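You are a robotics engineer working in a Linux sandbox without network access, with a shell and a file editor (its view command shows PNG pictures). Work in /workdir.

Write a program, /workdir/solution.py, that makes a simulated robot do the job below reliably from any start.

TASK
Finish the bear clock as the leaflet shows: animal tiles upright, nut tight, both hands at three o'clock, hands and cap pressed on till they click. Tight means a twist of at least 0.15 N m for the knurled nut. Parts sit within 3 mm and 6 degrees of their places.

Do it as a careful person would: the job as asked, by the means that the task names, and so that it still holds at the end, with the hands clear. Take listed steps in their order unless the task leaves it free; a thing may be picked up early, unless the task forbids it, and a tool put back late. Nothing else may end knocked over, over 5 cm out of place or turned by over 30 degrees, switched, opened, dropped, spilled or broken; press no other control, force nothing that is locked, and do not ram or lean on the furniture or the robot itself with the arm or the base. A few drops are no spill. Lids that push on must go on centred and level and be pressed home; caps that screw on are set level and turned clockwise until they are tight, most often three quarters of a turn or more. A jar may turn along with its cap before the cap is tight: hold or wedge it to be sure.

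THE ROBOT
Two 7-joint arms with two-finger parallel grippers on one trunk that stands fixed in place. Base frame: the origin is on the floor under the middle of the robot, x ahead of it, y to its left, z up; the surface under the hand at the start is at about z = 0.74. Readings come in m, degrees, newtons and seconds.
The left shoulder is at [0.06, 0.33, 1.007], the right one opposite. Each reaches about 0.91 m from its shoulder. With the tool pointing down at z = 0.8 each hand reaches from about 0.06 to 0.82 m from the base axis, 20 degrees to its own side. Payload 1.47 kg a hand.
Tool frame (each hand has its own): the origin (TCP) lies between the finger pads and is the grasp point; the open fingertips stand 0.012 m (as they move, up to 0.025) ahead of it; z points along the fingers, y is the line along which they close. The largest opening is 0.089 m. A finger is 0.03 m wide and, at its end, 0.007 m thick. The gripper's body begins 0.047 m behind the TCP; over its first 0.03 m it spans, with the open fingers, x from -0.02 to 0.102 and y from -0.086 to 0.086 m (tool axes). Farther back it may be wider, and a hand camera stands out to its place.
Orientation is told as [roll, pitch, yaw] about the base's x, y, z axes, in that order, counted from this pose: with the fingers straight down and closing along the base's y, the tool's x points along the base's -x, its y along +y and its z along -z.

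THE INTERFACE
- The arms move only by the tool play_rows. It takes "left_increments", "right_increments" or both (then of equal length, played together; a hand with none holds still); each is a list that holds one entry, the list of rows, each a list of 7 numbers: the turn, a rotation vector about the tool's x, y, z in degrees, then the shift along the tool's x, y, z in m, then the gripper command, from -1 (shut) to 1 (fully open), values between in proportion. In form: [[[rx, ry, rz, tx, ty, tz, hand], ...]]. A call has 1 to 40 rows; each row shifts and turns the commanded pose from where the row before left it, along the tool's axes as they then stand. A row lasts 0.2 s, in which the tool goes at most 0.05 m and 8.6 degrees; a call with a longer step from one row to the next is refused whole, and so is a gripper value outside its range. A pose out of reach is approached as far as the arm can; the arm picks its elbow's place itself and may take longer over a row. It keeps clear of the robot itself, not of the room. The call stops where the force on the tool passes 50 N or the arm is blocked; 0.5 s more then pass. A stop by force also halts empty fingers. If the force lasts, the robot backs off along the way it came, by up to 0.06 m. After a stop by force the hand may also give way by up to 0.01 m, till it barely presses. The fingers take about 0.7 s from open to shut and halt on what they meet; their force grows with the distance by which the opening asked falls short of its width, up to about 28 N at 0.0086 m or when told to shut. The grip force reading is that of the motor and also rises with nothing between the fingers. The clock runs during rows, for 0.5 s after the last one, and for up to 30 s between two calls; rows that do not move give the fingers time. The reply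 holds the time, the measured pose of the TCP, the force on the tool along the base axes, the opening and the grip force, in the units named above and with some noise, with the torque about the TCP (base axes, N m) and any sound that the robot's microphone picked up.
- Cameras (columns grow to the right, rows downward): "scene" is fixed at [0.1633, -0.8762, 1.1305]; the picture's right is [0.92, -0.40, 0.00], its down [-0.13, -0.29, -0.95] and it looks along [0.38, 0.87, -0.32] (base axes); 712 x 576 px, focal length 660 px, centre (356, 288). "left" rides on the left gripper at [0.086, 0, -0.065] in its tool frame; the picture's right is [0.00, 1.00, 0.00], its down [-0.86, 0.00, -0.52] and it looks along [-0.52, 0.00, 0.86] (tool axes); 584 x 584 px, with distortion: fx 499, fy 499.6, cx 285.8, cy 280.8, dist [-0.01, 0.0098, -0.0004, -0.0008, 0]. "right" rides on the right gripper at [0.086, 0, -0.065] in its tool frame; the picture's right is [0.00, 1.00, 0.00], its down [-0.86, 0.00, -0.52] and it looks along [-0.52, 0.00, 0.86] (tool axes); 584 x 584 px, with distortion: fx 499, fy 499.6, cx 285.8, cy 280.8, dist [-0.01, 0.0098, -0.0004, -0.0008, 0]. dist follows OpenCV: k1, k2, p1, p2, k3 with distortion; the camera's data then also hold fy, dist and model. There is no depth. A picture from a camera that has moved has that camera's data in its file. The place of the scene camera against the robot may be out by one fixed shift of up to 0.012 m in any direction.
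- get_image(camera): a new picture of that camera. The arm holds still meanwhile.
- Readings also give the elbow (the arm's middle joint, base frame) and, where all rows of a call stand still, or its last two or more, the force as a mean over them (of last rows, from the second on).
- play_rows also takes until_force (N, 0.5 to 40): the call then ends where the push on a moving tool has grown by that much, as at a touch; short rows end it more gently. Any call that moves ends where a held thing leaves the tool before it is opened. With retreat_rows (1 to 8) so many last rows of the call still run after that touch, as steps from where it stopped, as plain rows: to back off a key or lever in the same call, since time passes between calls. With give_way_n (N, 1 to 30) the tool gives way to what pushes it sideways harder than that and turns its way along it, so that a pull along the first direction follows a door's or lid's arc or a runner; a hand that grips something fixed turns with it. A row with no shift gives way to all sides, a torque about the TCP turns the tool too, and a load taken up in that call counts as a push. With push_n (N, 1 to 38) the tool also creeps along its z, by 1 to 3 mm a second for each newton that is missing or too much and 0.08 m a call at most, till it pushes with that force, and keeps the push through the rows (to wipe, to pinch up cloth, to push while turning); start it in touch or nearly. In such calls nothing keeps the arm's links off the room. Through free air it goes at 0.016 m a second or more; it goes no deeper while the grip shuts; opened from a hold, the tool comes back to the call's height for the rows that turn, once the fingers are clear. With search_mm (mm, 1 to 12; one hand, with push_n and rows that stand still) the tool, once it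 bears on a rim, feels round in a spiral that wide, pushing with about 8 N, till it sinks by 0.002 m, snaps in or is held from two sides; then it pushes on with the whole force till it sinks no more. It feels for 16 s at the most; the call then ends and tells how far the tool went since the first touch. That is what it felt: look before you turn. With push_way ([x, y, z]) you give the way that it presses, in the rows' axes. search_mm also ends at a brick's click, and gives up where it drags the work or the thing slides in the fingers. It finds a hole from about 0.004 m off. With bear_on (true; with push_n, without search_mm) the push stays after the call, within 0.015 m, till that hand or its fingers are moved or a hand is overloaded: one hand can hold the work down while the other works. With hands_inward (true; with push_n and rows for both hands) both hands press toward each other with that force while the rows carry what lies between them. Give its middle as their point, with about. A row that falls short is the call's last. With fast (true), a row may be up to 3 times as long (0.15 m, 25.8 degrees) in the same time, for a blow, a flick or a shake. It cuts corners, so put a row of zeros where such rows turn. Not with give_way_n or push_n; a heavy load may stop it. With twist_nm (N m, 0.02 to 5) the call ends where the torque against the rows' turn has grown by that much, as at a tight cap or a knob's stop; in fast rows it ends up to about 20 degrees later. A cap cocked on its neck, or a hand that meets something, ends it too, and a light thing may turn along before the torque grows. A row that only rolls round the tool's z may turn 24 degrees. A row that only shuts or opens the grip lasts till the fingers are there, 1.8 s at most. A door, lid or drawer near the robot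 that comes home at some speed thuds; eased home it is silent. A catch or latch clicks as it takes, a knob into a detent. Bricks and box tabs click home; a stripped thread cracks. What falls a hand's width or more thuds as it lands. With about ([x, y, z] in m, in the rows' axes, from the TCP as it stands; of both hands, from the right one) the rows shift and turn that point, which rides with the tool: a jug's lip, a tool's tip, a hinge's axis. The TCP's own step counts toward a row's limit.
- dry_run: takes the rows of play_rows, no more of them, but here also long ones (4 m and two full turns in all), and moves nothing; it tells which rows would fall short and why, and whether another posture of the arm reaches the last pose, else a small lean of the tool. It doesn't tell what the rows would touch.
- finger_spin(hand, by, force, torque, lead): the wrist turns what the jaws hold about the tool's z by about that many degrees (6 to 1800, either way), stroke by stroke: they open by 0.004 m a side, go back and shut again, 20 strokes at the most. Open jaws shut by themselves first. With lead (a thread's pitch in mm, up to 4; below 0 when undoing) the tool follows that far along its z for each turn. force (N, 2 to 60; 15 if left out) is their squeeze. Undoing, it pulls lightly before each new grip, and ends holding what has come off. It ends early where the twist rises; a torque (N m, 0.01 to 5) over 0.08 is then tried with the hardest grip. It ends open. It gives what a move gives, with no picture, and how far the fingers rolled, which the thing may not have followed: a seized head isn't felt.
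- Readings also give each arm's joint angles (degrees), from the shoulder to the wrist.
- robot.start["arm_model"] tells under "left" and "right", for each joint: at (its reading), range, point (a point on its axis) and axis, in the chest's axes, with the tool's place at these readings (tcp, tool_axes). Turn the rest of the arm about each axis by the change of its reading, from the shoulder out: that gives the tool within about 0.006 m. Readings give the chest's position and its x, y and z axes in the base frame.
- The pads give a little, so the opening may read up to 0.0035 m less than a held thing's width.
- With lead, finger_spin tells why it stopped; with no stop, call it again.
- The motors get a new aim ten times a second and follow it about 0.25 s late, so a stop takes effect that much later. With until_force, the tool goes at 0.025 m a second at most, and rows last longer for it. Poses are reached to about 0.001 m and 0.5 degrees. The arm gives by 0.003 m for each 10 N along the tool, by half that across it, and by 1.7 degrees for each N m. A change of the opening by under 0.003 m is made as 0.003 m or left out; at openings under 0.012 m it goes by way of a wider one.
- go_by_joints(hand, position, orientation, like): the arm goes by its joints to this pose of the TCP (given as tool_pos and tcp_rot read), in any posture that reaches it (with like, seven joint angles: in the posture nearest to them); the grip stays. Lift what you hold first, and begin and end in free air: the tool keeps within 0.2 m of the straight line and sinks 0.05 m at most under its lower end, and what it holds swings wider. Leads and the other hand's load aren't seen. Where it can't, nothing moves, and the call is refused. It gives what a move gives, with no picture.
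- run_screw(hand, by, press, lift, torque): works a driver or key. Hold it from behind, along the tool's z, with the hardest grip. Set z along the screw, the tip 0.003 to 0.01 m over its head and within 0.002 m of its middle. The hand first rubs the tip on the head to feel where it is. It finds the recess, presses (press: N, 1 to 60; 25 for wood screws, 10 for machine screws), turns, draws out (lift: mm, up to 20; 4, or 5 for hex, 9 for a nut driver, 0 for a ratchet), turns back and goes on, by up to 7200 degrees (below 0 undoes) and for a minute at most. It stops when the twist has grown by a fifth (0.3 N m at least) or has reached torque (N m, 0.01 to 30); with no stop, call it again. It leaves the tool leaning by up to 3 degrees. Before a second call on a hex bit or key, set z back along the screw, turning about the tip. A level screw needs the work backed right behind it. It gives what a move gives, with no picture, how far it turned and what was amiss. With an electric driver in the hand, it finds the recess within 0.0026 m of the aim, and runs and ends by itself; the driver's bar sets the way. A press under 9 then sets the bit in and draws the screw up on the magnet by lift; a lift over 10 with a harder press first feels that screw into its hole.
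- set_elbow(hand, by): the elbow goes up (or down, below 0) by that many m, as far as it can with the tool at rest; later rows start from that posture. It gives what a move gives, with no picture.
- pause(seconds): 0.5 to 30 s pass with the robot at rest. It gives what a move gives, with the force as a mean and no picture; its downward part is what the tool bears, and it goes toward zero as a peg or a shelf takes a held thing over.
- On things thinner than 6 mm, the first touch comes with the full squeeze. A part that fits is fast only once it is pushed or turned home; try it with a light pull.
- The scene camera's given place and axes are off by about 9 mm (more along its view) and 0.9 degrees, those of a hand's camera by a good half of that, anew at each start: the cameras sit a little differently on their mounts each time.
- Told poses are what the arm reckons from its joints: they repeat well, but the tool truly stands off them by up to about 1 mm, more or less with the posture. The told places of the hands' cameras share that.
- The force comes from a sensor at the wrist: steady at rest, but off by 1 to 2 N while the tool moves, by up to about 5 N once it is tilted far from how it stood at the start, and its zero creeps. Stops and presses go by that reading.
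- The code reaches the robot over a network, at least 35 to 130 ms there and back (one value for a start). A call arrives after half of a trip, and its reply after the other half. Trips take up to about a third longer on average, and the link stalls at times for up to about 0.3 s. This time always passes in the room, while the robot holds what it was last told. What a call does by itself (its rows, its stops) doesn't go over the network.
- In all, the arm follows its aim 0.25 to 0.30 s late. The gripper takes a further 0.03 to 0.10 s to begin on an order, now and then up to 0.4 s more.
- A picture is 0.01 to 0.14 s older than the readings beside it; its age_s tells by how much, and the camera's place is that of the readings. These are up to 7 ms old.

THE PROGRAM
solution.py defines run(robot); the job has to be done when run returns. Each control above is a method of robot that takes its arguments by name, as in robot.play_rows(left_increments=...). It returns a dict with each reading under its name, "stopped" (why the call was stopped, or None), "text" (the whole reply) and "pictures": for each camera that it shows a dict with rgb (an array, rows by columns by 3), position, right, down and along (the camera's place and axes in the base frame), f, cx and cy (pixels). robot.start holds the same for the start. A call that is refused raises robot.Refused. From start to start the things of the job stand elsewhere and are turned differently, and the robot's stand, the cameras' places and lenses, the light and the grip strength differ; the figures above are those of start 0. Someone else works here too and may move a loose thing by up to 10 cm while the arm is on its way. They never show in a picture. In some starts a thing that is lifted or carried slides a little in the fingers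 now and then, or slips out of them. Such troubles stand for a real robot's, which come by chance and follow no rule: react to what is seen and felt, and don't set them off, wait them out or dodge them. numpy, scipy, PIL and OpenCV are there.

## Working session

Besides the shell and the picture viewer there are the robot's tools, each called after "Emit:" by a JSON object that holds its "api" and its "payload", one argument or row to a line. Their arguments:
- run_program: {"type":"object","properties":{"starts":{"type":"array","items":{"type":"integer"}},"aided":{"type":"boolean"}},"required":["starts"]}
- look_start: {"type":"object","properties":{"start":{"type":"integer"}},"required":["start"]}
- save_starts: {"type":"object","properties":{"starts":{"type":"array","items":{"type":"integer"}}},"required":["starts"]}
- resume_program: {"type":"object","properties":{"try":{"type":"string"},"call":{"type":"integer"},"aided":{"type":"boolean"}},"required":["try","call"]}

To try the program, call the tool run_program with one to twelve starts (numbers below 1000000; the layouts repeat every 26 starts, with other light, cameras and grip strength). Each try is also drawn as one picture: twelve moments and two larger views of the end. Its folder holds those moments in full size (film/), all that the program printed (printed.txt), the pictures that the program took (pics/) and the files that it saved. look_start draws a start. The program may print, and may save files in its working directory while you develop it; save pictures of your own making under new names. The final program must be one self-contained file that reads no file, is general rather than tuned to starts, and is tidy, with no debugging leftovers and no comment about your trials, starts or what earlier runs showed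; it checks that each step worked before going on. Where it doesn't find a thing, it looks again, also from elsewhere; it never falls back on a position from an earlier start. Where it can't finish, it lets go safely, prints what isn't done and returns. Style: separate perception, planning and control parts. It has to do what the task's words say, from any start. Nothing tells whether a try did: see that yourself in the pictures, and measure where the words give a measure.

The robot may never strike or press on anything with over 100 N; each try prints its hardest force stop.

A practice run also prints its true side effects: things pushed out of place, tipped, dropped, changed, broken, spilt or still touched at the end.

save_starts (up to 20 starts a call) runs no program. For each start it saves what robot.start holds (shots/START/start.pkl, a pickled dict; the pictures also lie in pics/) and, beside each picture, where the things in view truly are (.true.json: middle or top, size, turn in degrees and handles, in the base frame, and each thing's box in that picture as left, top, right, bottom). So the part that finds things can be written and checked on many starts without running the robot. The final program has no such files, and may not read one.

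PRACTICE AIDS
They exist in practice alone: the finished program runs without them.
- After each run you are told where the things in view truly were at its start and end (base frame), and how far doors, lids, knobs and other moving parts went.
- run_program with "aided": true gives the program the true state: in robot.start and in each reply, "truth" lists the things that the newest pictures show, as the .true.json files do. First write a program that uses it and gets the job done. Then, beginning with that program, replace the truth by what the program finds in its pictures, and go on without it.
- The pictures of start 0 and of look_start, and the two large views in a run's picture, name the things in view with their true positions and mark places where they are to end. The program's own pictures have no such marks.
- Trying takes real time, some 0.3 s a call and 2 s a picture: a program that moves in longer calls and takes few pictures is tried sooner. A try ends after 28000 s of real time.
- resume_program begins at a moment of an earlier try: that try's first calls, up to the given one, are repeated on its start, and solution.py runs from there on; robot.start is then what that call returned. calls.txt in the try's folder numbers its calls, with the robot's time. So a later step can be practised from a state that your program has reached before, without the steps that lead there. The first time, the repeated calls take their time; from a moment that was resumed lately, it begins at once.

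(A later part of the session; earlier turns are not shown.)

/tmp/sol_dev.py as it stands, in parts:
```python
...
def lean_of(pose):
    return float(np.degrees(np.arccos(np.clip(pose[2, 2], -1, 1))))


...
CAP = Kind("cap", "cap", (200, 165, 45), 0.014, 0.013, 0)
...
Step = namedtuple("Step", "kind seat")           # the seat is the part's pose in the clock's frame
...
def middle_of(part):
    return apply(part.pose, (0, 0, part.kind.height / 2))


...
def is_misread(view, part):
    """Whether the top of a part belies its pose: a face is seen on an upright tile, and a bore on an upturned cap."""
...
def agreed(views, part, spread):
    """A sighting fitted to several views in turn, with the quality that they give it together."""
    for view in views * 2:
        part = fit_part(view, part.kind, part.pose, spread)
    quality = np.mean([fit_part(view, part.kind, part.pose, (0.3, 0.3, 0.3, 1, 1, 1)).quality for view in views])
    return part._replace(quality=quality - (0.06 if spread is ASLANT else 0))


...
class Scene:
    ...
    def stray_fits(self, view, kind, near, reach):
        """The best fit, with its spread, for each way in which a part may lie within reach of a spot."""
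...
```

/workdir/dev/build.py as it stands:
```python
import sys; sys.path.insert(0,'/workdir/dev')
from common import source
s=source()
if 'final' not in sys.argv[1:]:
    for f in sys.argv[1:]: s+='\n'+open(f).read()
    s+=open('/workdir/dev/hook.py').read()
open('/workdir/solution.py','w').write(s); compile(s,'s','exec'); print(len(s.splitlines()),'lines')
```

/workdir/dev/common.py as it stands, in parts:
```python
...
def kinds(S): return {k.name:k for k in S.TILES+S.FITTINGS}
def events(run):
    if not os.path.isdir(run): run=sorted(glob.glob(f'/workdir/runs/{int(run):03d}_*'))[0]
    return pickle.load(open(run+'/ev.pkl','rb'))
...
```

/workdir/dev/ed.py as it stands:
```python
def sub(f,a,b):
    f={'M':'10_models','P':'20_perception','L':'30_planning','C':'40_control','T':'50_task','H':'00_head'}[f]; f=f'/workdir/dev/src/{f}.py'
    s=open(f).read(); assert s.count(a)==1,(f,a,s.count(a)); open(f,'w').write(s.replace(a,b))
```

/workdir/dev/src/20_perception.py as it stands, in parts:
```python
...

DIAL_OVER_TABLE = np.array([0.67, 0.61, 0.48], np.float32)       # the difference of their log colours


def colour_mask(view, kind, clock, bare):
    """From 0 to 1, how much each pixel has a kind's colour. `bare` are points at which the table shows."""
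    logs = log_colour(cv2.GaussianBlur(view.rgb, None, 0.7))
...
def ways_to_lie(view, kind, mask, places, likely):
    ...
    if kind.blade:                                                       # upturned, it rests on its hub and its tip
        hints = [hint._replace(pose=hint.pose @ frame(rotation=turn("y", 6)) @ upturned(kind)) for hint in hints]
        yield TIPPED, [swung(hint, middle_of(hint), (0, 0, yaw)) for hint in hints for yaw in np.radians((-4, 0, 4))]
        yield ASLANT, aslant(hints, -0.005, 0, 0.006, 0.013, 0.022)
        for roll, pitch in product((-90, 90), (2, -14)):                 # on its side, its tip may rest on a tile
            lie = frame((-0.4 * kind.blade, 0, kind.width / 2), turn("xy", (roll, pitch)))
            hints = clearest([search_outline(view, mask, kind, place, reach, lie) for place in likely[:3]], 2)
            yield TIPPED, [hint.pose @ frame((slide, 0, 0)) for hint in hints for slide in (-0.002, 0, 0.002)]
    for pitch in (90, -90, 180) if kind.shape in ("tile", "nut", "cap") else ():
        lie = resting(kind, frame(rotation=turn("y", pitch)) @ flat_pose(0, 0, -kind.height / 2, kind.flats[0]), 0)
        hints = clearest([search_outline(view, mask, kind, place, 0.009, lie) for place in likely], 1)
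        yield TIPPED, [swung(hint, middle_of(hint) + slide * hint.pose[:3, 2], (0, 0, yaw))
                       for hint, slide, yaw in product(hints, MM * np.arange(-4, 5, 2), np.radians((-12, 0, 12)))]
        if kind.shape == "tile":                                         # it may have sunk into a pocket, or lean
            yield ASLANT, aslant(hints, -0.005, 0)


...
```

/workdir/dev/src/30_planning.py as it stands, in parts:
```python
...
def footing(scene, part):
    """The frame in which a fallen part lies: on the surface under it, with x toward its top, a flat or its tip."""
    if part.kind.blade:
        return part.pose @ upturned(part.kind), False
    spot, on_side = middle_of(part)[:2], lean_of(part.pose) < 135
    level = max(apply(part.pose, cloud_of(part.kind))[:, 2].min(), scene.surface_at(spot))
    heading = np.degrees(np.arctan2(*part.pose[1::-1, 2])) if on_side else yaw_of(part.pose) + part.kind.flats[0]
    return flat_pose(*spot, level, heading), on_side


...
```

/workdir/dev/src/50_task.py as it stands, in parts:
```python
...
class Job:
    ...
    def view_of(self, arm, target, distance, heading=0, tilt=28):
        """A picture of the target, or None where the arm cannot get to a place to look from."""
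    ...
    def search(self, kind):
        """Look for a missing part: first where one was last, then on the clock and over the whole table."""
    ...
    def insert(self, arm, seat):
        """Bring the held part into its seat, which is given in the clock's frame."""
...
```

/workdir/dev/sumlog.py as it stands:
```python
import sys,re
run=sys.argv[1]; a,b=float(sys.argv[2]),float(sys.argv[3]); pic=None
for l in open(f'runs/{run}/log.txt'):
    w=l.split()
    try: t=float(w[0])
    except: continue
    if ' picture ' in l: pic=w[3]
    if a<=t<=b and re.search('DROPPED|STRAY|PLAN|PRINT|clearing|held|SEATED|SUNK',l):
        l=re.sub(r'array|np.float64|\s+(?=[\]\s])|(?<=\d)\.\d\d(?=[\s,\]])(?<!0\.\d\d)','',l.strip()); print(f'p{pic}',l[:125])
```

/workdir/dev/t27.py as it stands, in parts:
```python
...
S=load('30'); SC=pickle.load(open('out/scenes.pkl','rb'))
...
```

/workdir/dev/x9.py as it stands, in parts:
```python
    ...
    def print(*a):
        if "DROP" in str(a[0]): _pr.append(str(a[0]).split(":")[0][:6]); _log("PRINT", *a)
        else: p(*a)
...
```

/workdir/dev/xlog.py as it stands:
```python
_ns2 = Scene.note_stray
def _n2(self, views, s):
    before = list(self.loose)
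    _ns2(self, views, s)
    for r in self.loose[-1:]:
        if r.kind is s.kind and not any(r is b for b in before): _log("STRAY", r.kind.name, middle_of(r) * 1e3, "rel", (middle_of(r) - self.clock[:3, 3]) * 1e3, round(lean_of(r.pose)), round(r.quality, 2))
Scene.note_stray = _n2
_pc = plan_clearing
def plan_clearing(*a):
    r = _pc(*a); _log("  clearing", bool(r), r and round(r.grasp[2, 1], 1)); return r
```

View /workdir/out/a.png

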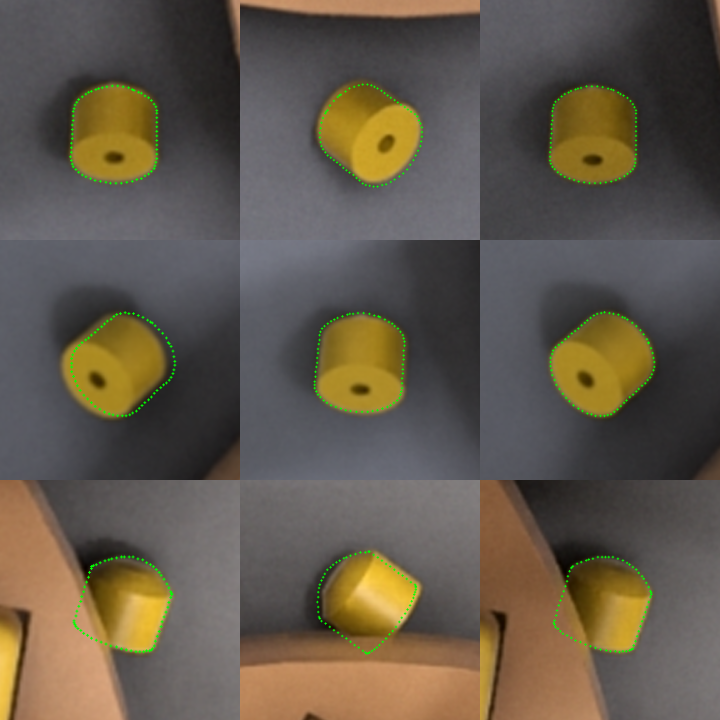

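```bash
cd /workdir; python - <<'EOF'
import sys
sys.path.insert(0,'dev')
from ed import sub
sub('P','''    for pitch in (90, -90, 180) if kind.shape in ("tile", "nut", "cap") else ():
''','''    for pitch in FALLEN_PITCHES.get(kind.shape, ()):
''')
sub('P','''DIAL_OVER_TABLE = np.array([0.67, 0.61, 0.48], np.float32)       # the difference of their log colours
''','''DIAL_OVER_TABLE = np.array([0.67, 0.61, 0.48], np.float32)       # the difference of their log colours

# A part may fall on its side or its top, and the cap also on the slope of its dome.
FALLEN_PITCHES = {"tile": (90, -90, 180), "nut": (90, -90, 180), "cap": (90, -90, 140, -140, 180)}
''')
sub('L','''    spot, on_side = middle_of(part)[:2], lean_of(part.pose) < 135
''','''    spot, on_side = middle_of(part)[:2], lean_of(part.pose) < (160 if part.kind is CAP else 135)
''')
EOF
cat > dev/t71.py <<'EOF'
# all hypotheses for recorded cap inspections
from t27 import *
import re
K=kinds(S); ims=[]; seen=[]
for run in sorted(sum((glob.glob(a) for a in sys.argv[1:]),[])):
    try: L=open(run+'/log.txt').read().splitlines()
    except OSError: continue
    D=None
    for n,l in enumerate(L):
        if ' STRAY cap' not in l: continue
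        j=max(k for k in range(n) if 'suspect' in L[k]); m=re.search(r'suspect (.*) \(array\(\[(.*)\]\)',L[j])
        if not m: continue
        idx=[int(x.split()[3]) for x in L[j:n] if ' picture ' in x]; first=[int(x.split()[3]) for x in L[:j] if ' picture ' in x][-1]
        p=np.array(list(map(float,m[2].split(','))))/1e3; was=l.split()[-2:]
        if any(r==run and np.linalg.norm(q[:2]-p[:2])<.006 and w==round(int(was[0])/90) for r,q,w in seen): continue
        seen.append((run,p,round(int(was[0])/90))); D=D or events(run); e=D['ev'][first]; kind=K[m[1]]
        sc=S.Scene(e['clock'],D['ev'][min(16,len(D['ev'])-1)]['clock'][:2,3],e['leaflet'],[],[S.Step(K[n],s) for n,s in e['done']])
        views=[view_of(S,D,i) for i in idx]; t=time.time()
        fits=[S.agreed(views,*f) for v in views for f in sc.stray_fits(v,kind,p[:2],0.015+kind.blade)]
        fits=[f for f in fits if not any(S.is_misread(v,f) for v in views)]
        if not fits: print(run,'none'); continue
        cls={}
        for f in fits:
            c=min((0,90,140,180),key=lambda a:abs(a-S.lean_of(f.pose))); cls[c]=max(cls.get(c,0),round(f.quality,2))
        b=max(fits,key=lambda f:f.quality)
        print(run[5:],idx[0],'was',was,'now',round(S.lean_of(b.pose)),round(S.middle_of(b)[2]*1e3,1),sorted(cls.items()),f'{time.time()-t:.0f}s',flush=True)
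EOF
python dev/build.py final; (OMP_NUM_THREADS=1 timeout 500 python dev/t71.py 'runs/073*' 'runs/07[01]*' > out/t71a.txt 2>&1 & OMP_NUM_THREADS=1 timeout 500 python dev/t71.py 'runs/06[0-9]*' > out/t71b.txt 2>&1; wait); sed 's/np.float64//g' out/t71a.txt out/t71b.txt
```

```text
2164 lines
070_start19 14 was ['90', '0.66'] now 90 747.0 [(0, (0.52)), (90, (0.66)), (140, (0.48)), (180, (0.52))] 5s
070_start19 53 was ['91', '0.69'] now 91 746.9 [(0, (0.51)), (90, (0.69)), (140, (0.52)), (180, (0.53))] 4s
070_start19 58 was ['90', '0.9'] now 90 746.8 [(0, (0.63)), (90, (0.9)), (140, (0.54)), (180, (0.56))] 4s
070_start19 63 was ['90', '0.9'] now 90 746.6 [(0, (0.47)), (90, (0.9)), (140, (0.55)), (180, (0.52))] 5s
070_start19 68 was ['0', '0.9'] now 0 746.5 [(0, (0.9)), (90, (0.6)), (140, (0.54)), (180, (0.78))] 4s
071_start23 65 was ['0', '0.93'] now 0 746.5 [(0, (0.93)), (90, (0.59)), (140, (0.57)), (180, (0.81))] 4s
073_start10 117 was ['0', '0.91'] now 0 746.5 [(0, (0.91)), (90, (0.61)), (140, (0.55)), (180, (0.8))] 4s
073_start10 123 was ['0', '0.89'] now 0 776.4 [(0, (0.89)), (90, (0.58)), (140, (0.53)), (180, (0.79))] 6s
073_start10 129 was ['0', '0.93'] now 0 746.6 [(0, (0.93)), (90, (0.59)), (140, (0.53)), (180, (0.8))] 4s
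073_start17 179 was ['0', '0.92'] now 0 746.5 [(0, (0.92)), (90, (0.53)), (140, (0.51)), (180, (0.8))] 4s
073_start17 185 was ['87', '0.59'] now 140 748.2 [(0, (0.4)), (90, (0.59)), (140, (1.0)), (180, (0.55))] 5s
073_start17 263 was ['176', '0.56'] now 141 747.7 [(0, (0.29)), (90, (0.53)), (140, (1.0)), (180, (0.57))] 5s
073_start17 446 was ['179', '0.93'] now 179 745.9 [(140, (0.6)), (180, (0.93))] 4s
073_start17 451 was ['87', '0.94'] now 87 746.3 [(0, (0.54)), (90, (0.94)), (140, (0.66)), (180, (0.54))] 4s
073_start17 456 was ['0', '0.92'] now 0 746.6 [(0, (0.92)), (90, (0.52)), (140, (0.5)), (180, (0.8))] 4s
073_start2 86 was ['0', '0.89'] now 0 746.5 [(0, (0.89)), (90, (0.52)), (140, (0.59)), (180, (0.78))] 4s
073_start2 92 was ['0', '0.9'] now 0 746.5 [(0, (0.91)), (90, (0.55)), (140, (0.59)), (180, (0.79))] 4s
073_start22 115 was ['0', '0.9'] now 0 746.5 [(0, (0.9)), (90, (0.53)), (140, (0.53)), (180, (0.79))] 4s
073_start22 121 was ['0', '0.99'] now 0 776.7 [(0, (0.99)), (90, (0.55)), (140, (0.53)), (180, (0.85))] 6s
073_start5 146 was ['0', '0.93'] now 0 746.5 [(0, (0.92)), (90, (0.55)), (140, (0.66)), (180, (0.81))] 4s
073_start5 152 was ['0', '0.92'] now 0 776.6 [(0, (0.92)), (90, (0.52)), (140, (0.65)), (180, (0.81))] 6s
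073_start7 169 was ['0', '0.92'] now 0 746.5 [(0, (0.92)), (90, (0.59)), (140, (0.52)), (180, (0.8))] 4s
068_start13 105 was ['0', '0.93'] now 0 746.5 [(0, (0.94)), (90, (0.59)), (140, (0.55)), (180, (0.81))] 4s
068_start13 111 was ['177', '0.75'] now 178 778.7 [(0, (0.39)), (90, (0.41)), (140, (0.45)), (180, (0.74))] 6s
068_start13 116 was ['0', '0.9'] now 0 746.5 [(0, (0.89)), (90, (0.54)), (140, (0.48)), (180, (0.78))] 4s
068_start13 122 was ['180', '0.94'] now 179 744.6 [(0, (0.34)), (140, (0.56)), (180, (0.94))] 6s
068_start13 127 was ['87', '0.92'] now 87 746.6 [(0, (0.64)), (90, (0.92)), (140, (0.74)), (180, (0.62))] 4s
068_start13 132 was ['0', '0.91'] now 0 746.6 [(0, (0.91)), (90, (0.51)), (140, (0.51)), (180, (0.79))] 4s
068_start16 96 was ['0', '0.93'] now 0 746.5 [(0, (0.93)), (90, (0.55)), (140, (0.56)), (180, (0.81))] 4s
068_start19 134 was ['0', '0.92'] now 0 746.5 [(0, (0.92)), (90, (0.5)), (140, (0.46)), (180, (0.8))] 4s
068_start19 140 was ['161', '0.98'] now 162 776.9 [(140, (0.64)), (180, (0.98))] 5s
068_start19 151 was ['179', '0.94'] now 179 744.2 [(0, (0.35)), (140, (0.51)), (180, (0.94))] 4s
068_start19 156 was ['87', '0.93'] now 87 746.7 [(0, (0.57)), (90, (0.93)), (140, (0.67)), (180, (0.51))] 4s
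068_start19 161 was ['0', '0.89'] now 0 746.5 [(0, (0.89)), (90, (0.59)), (140, (0.58)), (180, (0.77))] 4s
068_start19 167 was ['89', '0.66'] now 89 747.0 [(0, (0.44)), (90, (0.66)), (140, (0.43)), (180, (0.44))] 4s
068_start19 171 was ['90', '0.68'] now 90 747.1 [(0, (0.52)), (90, (0.68)), (140, (0.51)), (180, (0.51))] 6s
068_start8 138 was ['0', '0.94'] now 0 746.4 [(0, (0.94)), (90, (0.55)), (140, (0.52)), (180, (0.83))] 4s
068_start8 144 was ['0', '0.91'] now 0 776.5 [(0, (0.91)), (90, (0.57)), (140, (0.6)), (180, (0.8))] 6s
```

```bash
cd /workdir; cat dev/mkres.py; grep -n -E "DROPPED cap" runs/073_start17/log.txt; awk '{print}' runs/073_start17/calls.txt | awk 'NR>1' | grep -n "" | sed -n 1,3p; python - <<'EOF'
import re
L=open('runs/073_start17/log.txt').read().splitlines()
i=[n for n,l in enumerate(L) if 'DROPPED cap' in l][-1]
for l in L[i-2:i+16]: print(l[:170])
EOF
```

```text
# usage: mkres.py RUN CALL  -> dev/xres.py (state of that run at that call, for resume_program)
from common import *
run,call=sys.argv[1],int(sys.argv[2]); D=events('runs/'+run)
e=[e for e in D['ev'] if e['call']<=call][-1]
first=[x for x in D['ev'] if x['leaflet'] is not None][0]
L=lambda a:'np.array(%r)'%np.asarray(a).tolist()
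open('dev/xres.py','w').write(f'''
def _pp(self):
    sc = self.scene
    sc.clock, sc.middle, sc.leaflet = {L(e['clock'])}, {L(first['clock'][:2,3])}, {L(e['leaflet'])}
    sc.done = [s for s in LEAFLET_STEPS if any(s.kind.name == n and np.allclose(s.seat[:3, 3], p) for n, p in {[(n,m[:3,3].tolist()) for n,m in e['done']]})]
    self.arms[0].mount, self.arms[1].mount = {L(D['mounts']['left'])}, {L(D['mounts']['right'])}
    self.at_work = self.arms[{int(e['arm']=='right')}]
    self.last_seen[{sys.argv[3]}] = self.at_work.pose[:2, 3]
    for arm in (self.at_work, *self.arms):
        for view in self.survey(arm) if arm is not self.at_work or not sc.loose else (): sc.note_parts(view)
    sc.forget({sys.argv[3]}); self.review_clock()
Job.prepare = _pp
''')
print(len(e['done']),e['arm'])
977:1379.9 DROPPED cap rel [ 44.65 211.59 -14.81]
1008:1414.3 DROPPED cap rel [ 24.97 114.9   21.99]
1:2 2.7 s go_by_joints
2:3 4.7 s go_by_joints
3:4 6.9 s go_by_joints
1413.3 #710 l play_r 7  [666.1 112.3 816.3] F [0.0, -0.4, -0.4] Mz 0.04 w 0.014 J [ 17  43   4  80  -3  57 -23]  
1414.3 #711 l play_r 2  [657.8  73.4 819.9] F [0.1, -0.3, 0.2] Mz 0.05 w 0.0221 J [ 20  44   5  77  -4  58 -22]  
1414.3 DROPPED cap rel [ 24.97 114.9   21.99]
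1415.4 #712 l play_r 2  [656.9  73.1 831.7] F [0.0, -0.6, -0.3] Mz 0.04 w 0.0221 J [ 20  43   5  77  -4  60 -22]  
1416.4 #713 l play_r 1  [656.9  73.1 831.7] F [0.1, -0.6, -0.2] Mz 0.05 w 0.0 J [ 20  43   5  77  -4  60 -22]  
1416.4 PRINT cap: DROP
1417.5 #714 l play_r 1  [656.9  73.1 831.7] F [0.0, -0.6, -0.4] Mz 0.04 w 0.0108 J [ 20  43   5  77  -4  60 -22]  
1418.7 #715 l play_r 3  [657.5  72.7 877.6] F [0.0, -0.6, 0.3] Mz 0.04 w 0.0108 J [ 20  41   5  74  -4  66 -23]  
1420.2 #716 l play_r 1  [657.5  72.7 876.9] F [0.0, -0.7, -0.1] Mz 0.04 w 0.0883 J [ 20  41   5  74  -4  66 -23]  
1421.6 #717 l go_by_   [647.2 -51.4 973.4] F [-0.1, -0.3, -0.5] Mz 0.05 w 0.0883 J [32 35  1 71 -1 58  0]  
1421.6 #718 picture 183 left pose-aim [ 0.24  0.39 -0.19  0.12 -0.   -0.07]
1421.6    clock [ 0.17  0.    0.02 -0.01  0.   -0.01]
1424.1 #719 l go_by_   [657.1  71.8 915.2] F [-0.2, -0.5, -0.2] Mz 0.07 w 0.0883 J [23 27  0 94  0 44  0]  
1424.1 #720 picture 184 left pose-aim [ 0.17  1.12  0.38  0.02 -0.1  -0.08]
1424.1    parts 0.8s []
1424.1    suspect cap (array([638.56, 114.69, 746.98]), 90, 1.0) 1.7s
1430.0 #721 l go_by_   [638.7 124.4 853.9] F [-0.3, -0.6, -0.1] Mz 0.06 w 0.0883 J [ 14  32   2  94  17  52 -86]  
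1430.0 #722 picture 185 left pose-aim [ 0.89 -0.07  0.41 -0.07 -0.1  -0.11]
```

```bash
cd /workdir; python dev/mkres.py 073_start17 718 CAP && python dev/build.py dev/xlog.py dev/xres.py; sed -n 714,720p runs/073_start17/calls.txt
```

```text
16 left
2297 lines
714 1417.5 s play_rows
715 1418.7 s play_rows
716 1420.2 s play_rows
717 1421.6 s go_by_joints
718 1421.7 s get_image
719 1424.1 s go_by_joints
720 1424.2 s get_image
```

Emit:
{"api": "resume_program", "payload": {
  "try": "073_start17",
  "call": 718
}}

```text
start 17: the program ran to its end; ended at 1713 s after 155 calls; force stops 0; side effects: none; picture: runs/074_start17/film.png
truly, at the start (base frame, m): cow hour tile middle [0.523, 0.169, 0.747], turned 8.0 degrees; flower tile middle [0.503, -0.248, 0.747], turned -93.0 degrees; flower tile middle [0.429, 0.241, 0.747], turned -159.0 degrees; hen hour tile middle [0.566, -0.368, 0.747], turned -111.0 degrees; flower tile middle [0.574, 0.132, 0.747], turned -95.0 degrees; piglet hour tile middle [0.642, -0.223, 0.747], turned -96.0 degrees; flower tile middle [0.565, 0.225, 0.747], turned 127.0 degrees; flower tile middle [0.667, -0.283, 0.747], turned -68.0 degrees; panda hour tile middle [0.623, 0.206, 0.747], turned -144.0 degrees; flower tile middle [0.784, -0.265, 0.747], turned -85.0 degrees; flower tile middle [0.711, 0.181, 0.747], turned -66.0 degrees; flower tile middle [0.888, -0.252, 0.747], turned 118.0 degrees; rosette middle [0.789, 0.401, 0.744], turned -162.0 degrees; knurled nut middle [0.559, 0.284, 0.746], turned 35.0 degrees; short clock hand middle [0.515, -0.466, 0.745], turned -172.0 degrees; long clock hand middle [0.691, -0.455, 0.745], turned 157.0 degrees
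truly, at the end (base frame, m): cow hour tile middle [0.633, -0.146, 0.772], turned -90.0 degrees; flower tile middle [0.58, -0.132, 0.772], turned -90.0 degrees; flower tile middle [0.542, 0.011, 0.772], turned 180.0 degrees; hen hour tile middle [0.738, -0.042, 0.772], turned -90.0 degrees; flower tile middle [0.58, 0.049, 0.772], turned -90.0 degrees; piglet hour tile middle [0.528, -0.042, 0.772], turned -90.0 degrees; flower tile middle [0.542, -0.094, 0.772], turned 90.0 degrees; flower tile middle [0.685, -0.133, 0.772], turned 0.0 degrees; panda hour tile middle [0.632, 0.063, 0.772], turned -90.0 degrees; flower tile middle [0.723, -0.094, 0.772], turned -90.0 degrees; flower tile middle [0.685, 0.049, 0.772], turned -91.0 degrees; flower tile middle [0.723, 0.012, 0.772], turned -180.0 degrees; rosette middle [0.633, -0.041, 0.774], turned 90.0 degrees; knurled nut middle [0.633, -0.042, 0.785], turned -26.0 degrees; short clock hand middle [0.633, -0.063, 0.797], turned -90.0 degrees; long clock hand middle [0.666, -0.042, 0.808], turned -91.0 degrees
1653 cap: it has slid in the fingers
1713 The clock is finished.
sim time 1712.9 calls 155
```

```bash
cd /workdir; python dev/sumlog.py 074_start17 0 3000 | grep -v -E "held|SUNK" | cut -c1-200 | head -50
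```

```text
p34 1554.7 STRAY cap [638 114 748.3] rel [ 4 157 -21.7] 140 1.0
p34 1554.7 clearing True -0.6
p34 1554.7 PLAN cap lay ('left', ([635, 116]), 'tilt', 0, 'cost', (0.84)) 3.9s
p39 1596.7 STRAY cap [504 237 747] rel [-130.13 280.82 -23.] 87 0.94
p39 1596.7 PLAN cap lay ('left', ([497, 237]), 'tilt', 87, 'cost', (1.01)) 0.1s
p44 1635.5 STRAY cap [726 248 746] rel [ 92 291 -23] 0 0.92
p44 1635.5 PLAN cap seat ('left', ([726, 248]), 'tilt', 0, 'cost', (0.92)) 0.1s
p46 1652.6 PRINT cap: it has slid in the fingers
p52 1678.2 STRAY cap [433 -42 746] rel [-199 -0.99 -23] 0 0.92
p52 1678.2 PLAN cap seat ('left', ([433, -42]), 'tilt', 0, 'cost', (0.6)) 0.2s
p55 1705.6 SEATED True cap [-0.24 -0.08 0.55 0.04 0.12 -0.75] 1.0
p56 1712.9 PRINT The clock is finished.
```

```bash
cd /workdir; python dev/build.py final; python dev/lint.py | grep -v "unused local"; cp solution.py dev/final_8.py; cp -r dev/src dev/src_bak16; md5sum solution.py; grep -n -i -E "open\(|pickle|truth|_log\b|start [0-9]|trial|debug|\.json|imwrite" solution.py; cat dev/src/40_control.py; sed -n 1,50p dev/src/10_models.py
```

```text
2164 lines
unused globals ['run']
long lines []
2aab8aa7b6fe71e98d534ae2d5777b74  solution.py
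# ======================================================================================
# Control: one arm
# ======================================================================================

FINGERS_DOWN = np.diag([-1.0, 1.0, -1.0])        # the tool's axes when roll, pitch and yaw read zero
MOST_ROWS = 40
ARM_GIVE = 0.0007                                # m that the aim runs ahead of the tool for each newton of push


class Link:
    """The robot and its latest readings."""

    def __init__(self, robot):
        self.robot = robot
        self.readings = robot.start
        self.clicked = False                     # whether a click has been heard since this was last cleared

    def call(self, control, **arguments):
        try:
            self.readings = getattr(self.robot, control)(**arguments)
        except self.robot.Refused as refusal:
            raise Trouble(f"{control} was refused: {refusal}") from refusal
        self.clicked |= any(sound in str(self.readings.get("heard")) for sound in ("snap", "click"))
        return self.readings

    def picture(self, camera):
        return self.robot.get_image(camera=camera)["pictures"][camera]


class Arm:
    """One arm with its gripper and camera. `aim` is the pose that its rows have commanded so far."""

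    def __init__(self, link, name):
        self.link, self.name = link, name
        start = link.robot.start
        side = 1 if name == "left" else -1
        chest = frame(start["chest position"], np.transpose(start["chest axes"]))
        self.chain = Kinematics(start["arm_model"][name], chest)
        self.rest, self.keep_out = rest_pose(side), rest_space(-side)
        self.mount = np.eye(4)
        self.aim = self.pose
        self.jaw = self.opening
        self.load = None                         # a sighting, in the tool's frame, of what the fingers hold

    def reading(self, name):
        return np.array(self.link.readings[f"{self.name}_{name}"], float)

    @property
    def pose(self):
        return frame(self.reading("tool_pos"), turn("xyz", self.reading("tcp_rot")) @ FINGERS_DOWN)

    @property
    def opening(self):
        return float(self.reading("width"))

    def look(self):
        return View(self.link.picture(self.name), self.mount, self.pose, self.opening)

    def play(self, poses, **options):
        """Run through the poses, one per row. Tells why the rows ended early, or None."""
        grip = float(np.clip(2 * self.jaw / FULL_OPENING - 1, -1, 1))
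        for first in range(0, len(poses), MOST_ROWS):
            path = [self.aim, *poses[first:first + MOST_ROWS]]
            steps = [inverse(a) @ b for a, b in zip(path, path[1:])]
            rows = [[*np.round(Rotation.from_matrix(step[:3, :3]).as_rotvec(degrees=True), 5).tolist(),
                     *np.round(step[:3, 3], 7).tolist(), grip] for step in steps]
            stopped = self.link.call("play_rows", **{f"{self.name}_increments": [rows]}, **options)["stopped"]
            self.aim = self.pose if stopped else path[-1]
            if stopped and "left the tool" in stopped and self.load:
                raise Trouble("it slipped out of the fingers")
            if stopped:
                return stopped
        return None

    def follow(self, poses):
        """Run through poses in free air."""
        goal = poses[-1]
        stopped = self.play(poses)
        if stopped and "left the tool" in stopped:                       # empty fingers have lifted off something
            stopped = self.play([*paced(self.aim, goal), goal])
        if stopped:
            raise Trouble(f"the {self.name} arm stopped on its way: {stopped}")
        astray = np.linalg.norm(self.pose[:3, 3] - goal[:3, 3]) > 0.002 or angle_between(self.pose, goal) > 1.2
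        self.aim = between(goal, self.pose, 1.0 if astray else 0.2)

    def glide(self, goal):
        """Move a short, straight way through free air, and come to rest."""
        self.follow([*paced(self.aim, goal), goal])

    def rise(self, height):
        self.glide(shifted(self.aim, z=height))

    def lower(self, goal, force, stride=0.002):
        """Go to the goal until something pushes back. Tells how far above the goal the tool has stayed."""
        if self.play(paced(self.aim, goal, stride, 2.0), until_force=force):
            self.aim = shifted(goal, z=self.pose[2, 3] - goal[2, 3])
        return self.pose[2, 3] - goal[2, 3]

    def push(self, force, **search):
        """Push straight down, and then take the push off again."""
        if not self.play([self.aim] * 5, push_n=force, push_way=(-self.aim[2, :3]).tolist(), **search):
            slack = shifted(self.aim, z=self.pose[2, 3] - self.aim[2, 3])
            self.aim = shifted(slack, z=-ARM_GIVE * force)
            self.play([slack])

    def spin(self, degrees, twist, pitch):
        """Screw on what the fingers hold; they end open. Tells whether it has taken the twist."""
        reply = self.link.call("finger_spin", hand=self.name, by=degrees, force=15, torque=twist, lead=pitch)
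        self.aim, self.jaw = self.pose, self.opening
        return "torque" in str(reply["stopped"])

    def set_jaw(self, opening):
        if abs(opening - self.jaw) > MM:
            self.jaw = opening
            self.play([self.aim])

    def raise_elbow(self):
        """Rows may leave the elbow swung aside. From there a way by the joints would make the tool dip."""
        if abs(self.reading("joint angles")[2]) > 20:
            self.link.call("set_elbow", hand=self.name, by=0.3)

    def swing(self, posture):
        """Go by the joints to a posture."""
        pose = self.chain.forward(np.array([posture]))[0][0]
        angles = Rotation.from_matrix(pose[:3, :3] @ FINGERS_DOWN).as_euler("xyz", degrees=True)
        stopped = self.link.call("go_by_joints", hand=self.name, position=pose[:3, 3].tolist(),
                                 orientation=angles.tolist(), like=np.asarray(posture).tolist())["stopped"]
        self.aim = self.pose if stopped else pose
        if stopped:
            raise Trouble(f"the {self.name} arm stopped on its way: {stopped}")

    def go_to_rest(self):
        """From any posture: bring the elbow upright, away from the walls, and then draw the hand back."""
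        roll = np.clip(self.reading("joint angles")[6], -150, 150)
        for posture in self.chain.inverse(np.array([self.pose, self.rest]))[0]:
            self.swing([*posture[:6], roll])


# ======================================================================================
# Models: the kit, its surroundings and the gripper
# ======================================================================================

TABLE_Z = 0.740

# The clock's frame lies in the middle of its top face, with x toward 12 o'clock.
CLOCK_HEIGHT = 0.030
CLOCK_RADIUS = 0.134
DIAL_RADIUS = 0.0799
DIAL_HEIGHT = 0.0004
POCKET_RING = 0.105
POCKET_HALF = 0.0153
POCKET_DEPTH = 0.005
SPINDLE_HEIGHT = 0.048
EARS = np.array([[0.108, 0.098], [0.108, -0.098]])
EAR_RADIUS = 0.025
NUMERALS = MM * np.array([                       # centres of the ink of 1 to 12
    (54.81, -31.91), (31.64, -55.28), (-0.10, -64.40), (-32.12, -55.96), (-55.23, -31.67), (-64.16, 0.36),
    (-53.70, 31.97), (-32.06, 55.65), (0.25, 63.96), (31.88, 54.90), (55.00, 32.07), (63.71, -0.35)])

# The leaflet's frame lies under the middle of its lower edge, with x away from the robot.
LEAFLET_HALF_WIDTH = 0.210
LEAFLET_HEIGHT = 0.265
LEAFLET_SLOPE = 0.56                             # how far it leans back per unit of height

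# The free part of the table around the clock, up to the walls and the neighbouring kit.
ROOM_AHEAD, ROOM_BEHIND, ROOM_LEFT, ROOM_RIGHT = 0.39, 0.39, 0.62, 0.57


def pocket_centre(hour):
    angle = np.radians(30 * hour)
    return POCKET_RING * np.array([np.cos(angle), -np.sin(angle)])


@dataclass(frozen=True)
class Kind:
    """A kind of part. Its frame lies in the middle of its foot; x is the picture's up or the hand's tip."""
    name: str
    shape: str
    colour: tuple
    width: float                                 # between the pads
    height: float
    symmetry: float                              # degrees after which it looks the same; 0 if round
    marks: tuple = ()                            # ellipses on a tile: x, y, half axes (mm), turn, colour
    hole: float = 0.0                            # radius
    blade: float = 0.0                           # from a hand's hub to its tip

    @property
    def flats(self):
```

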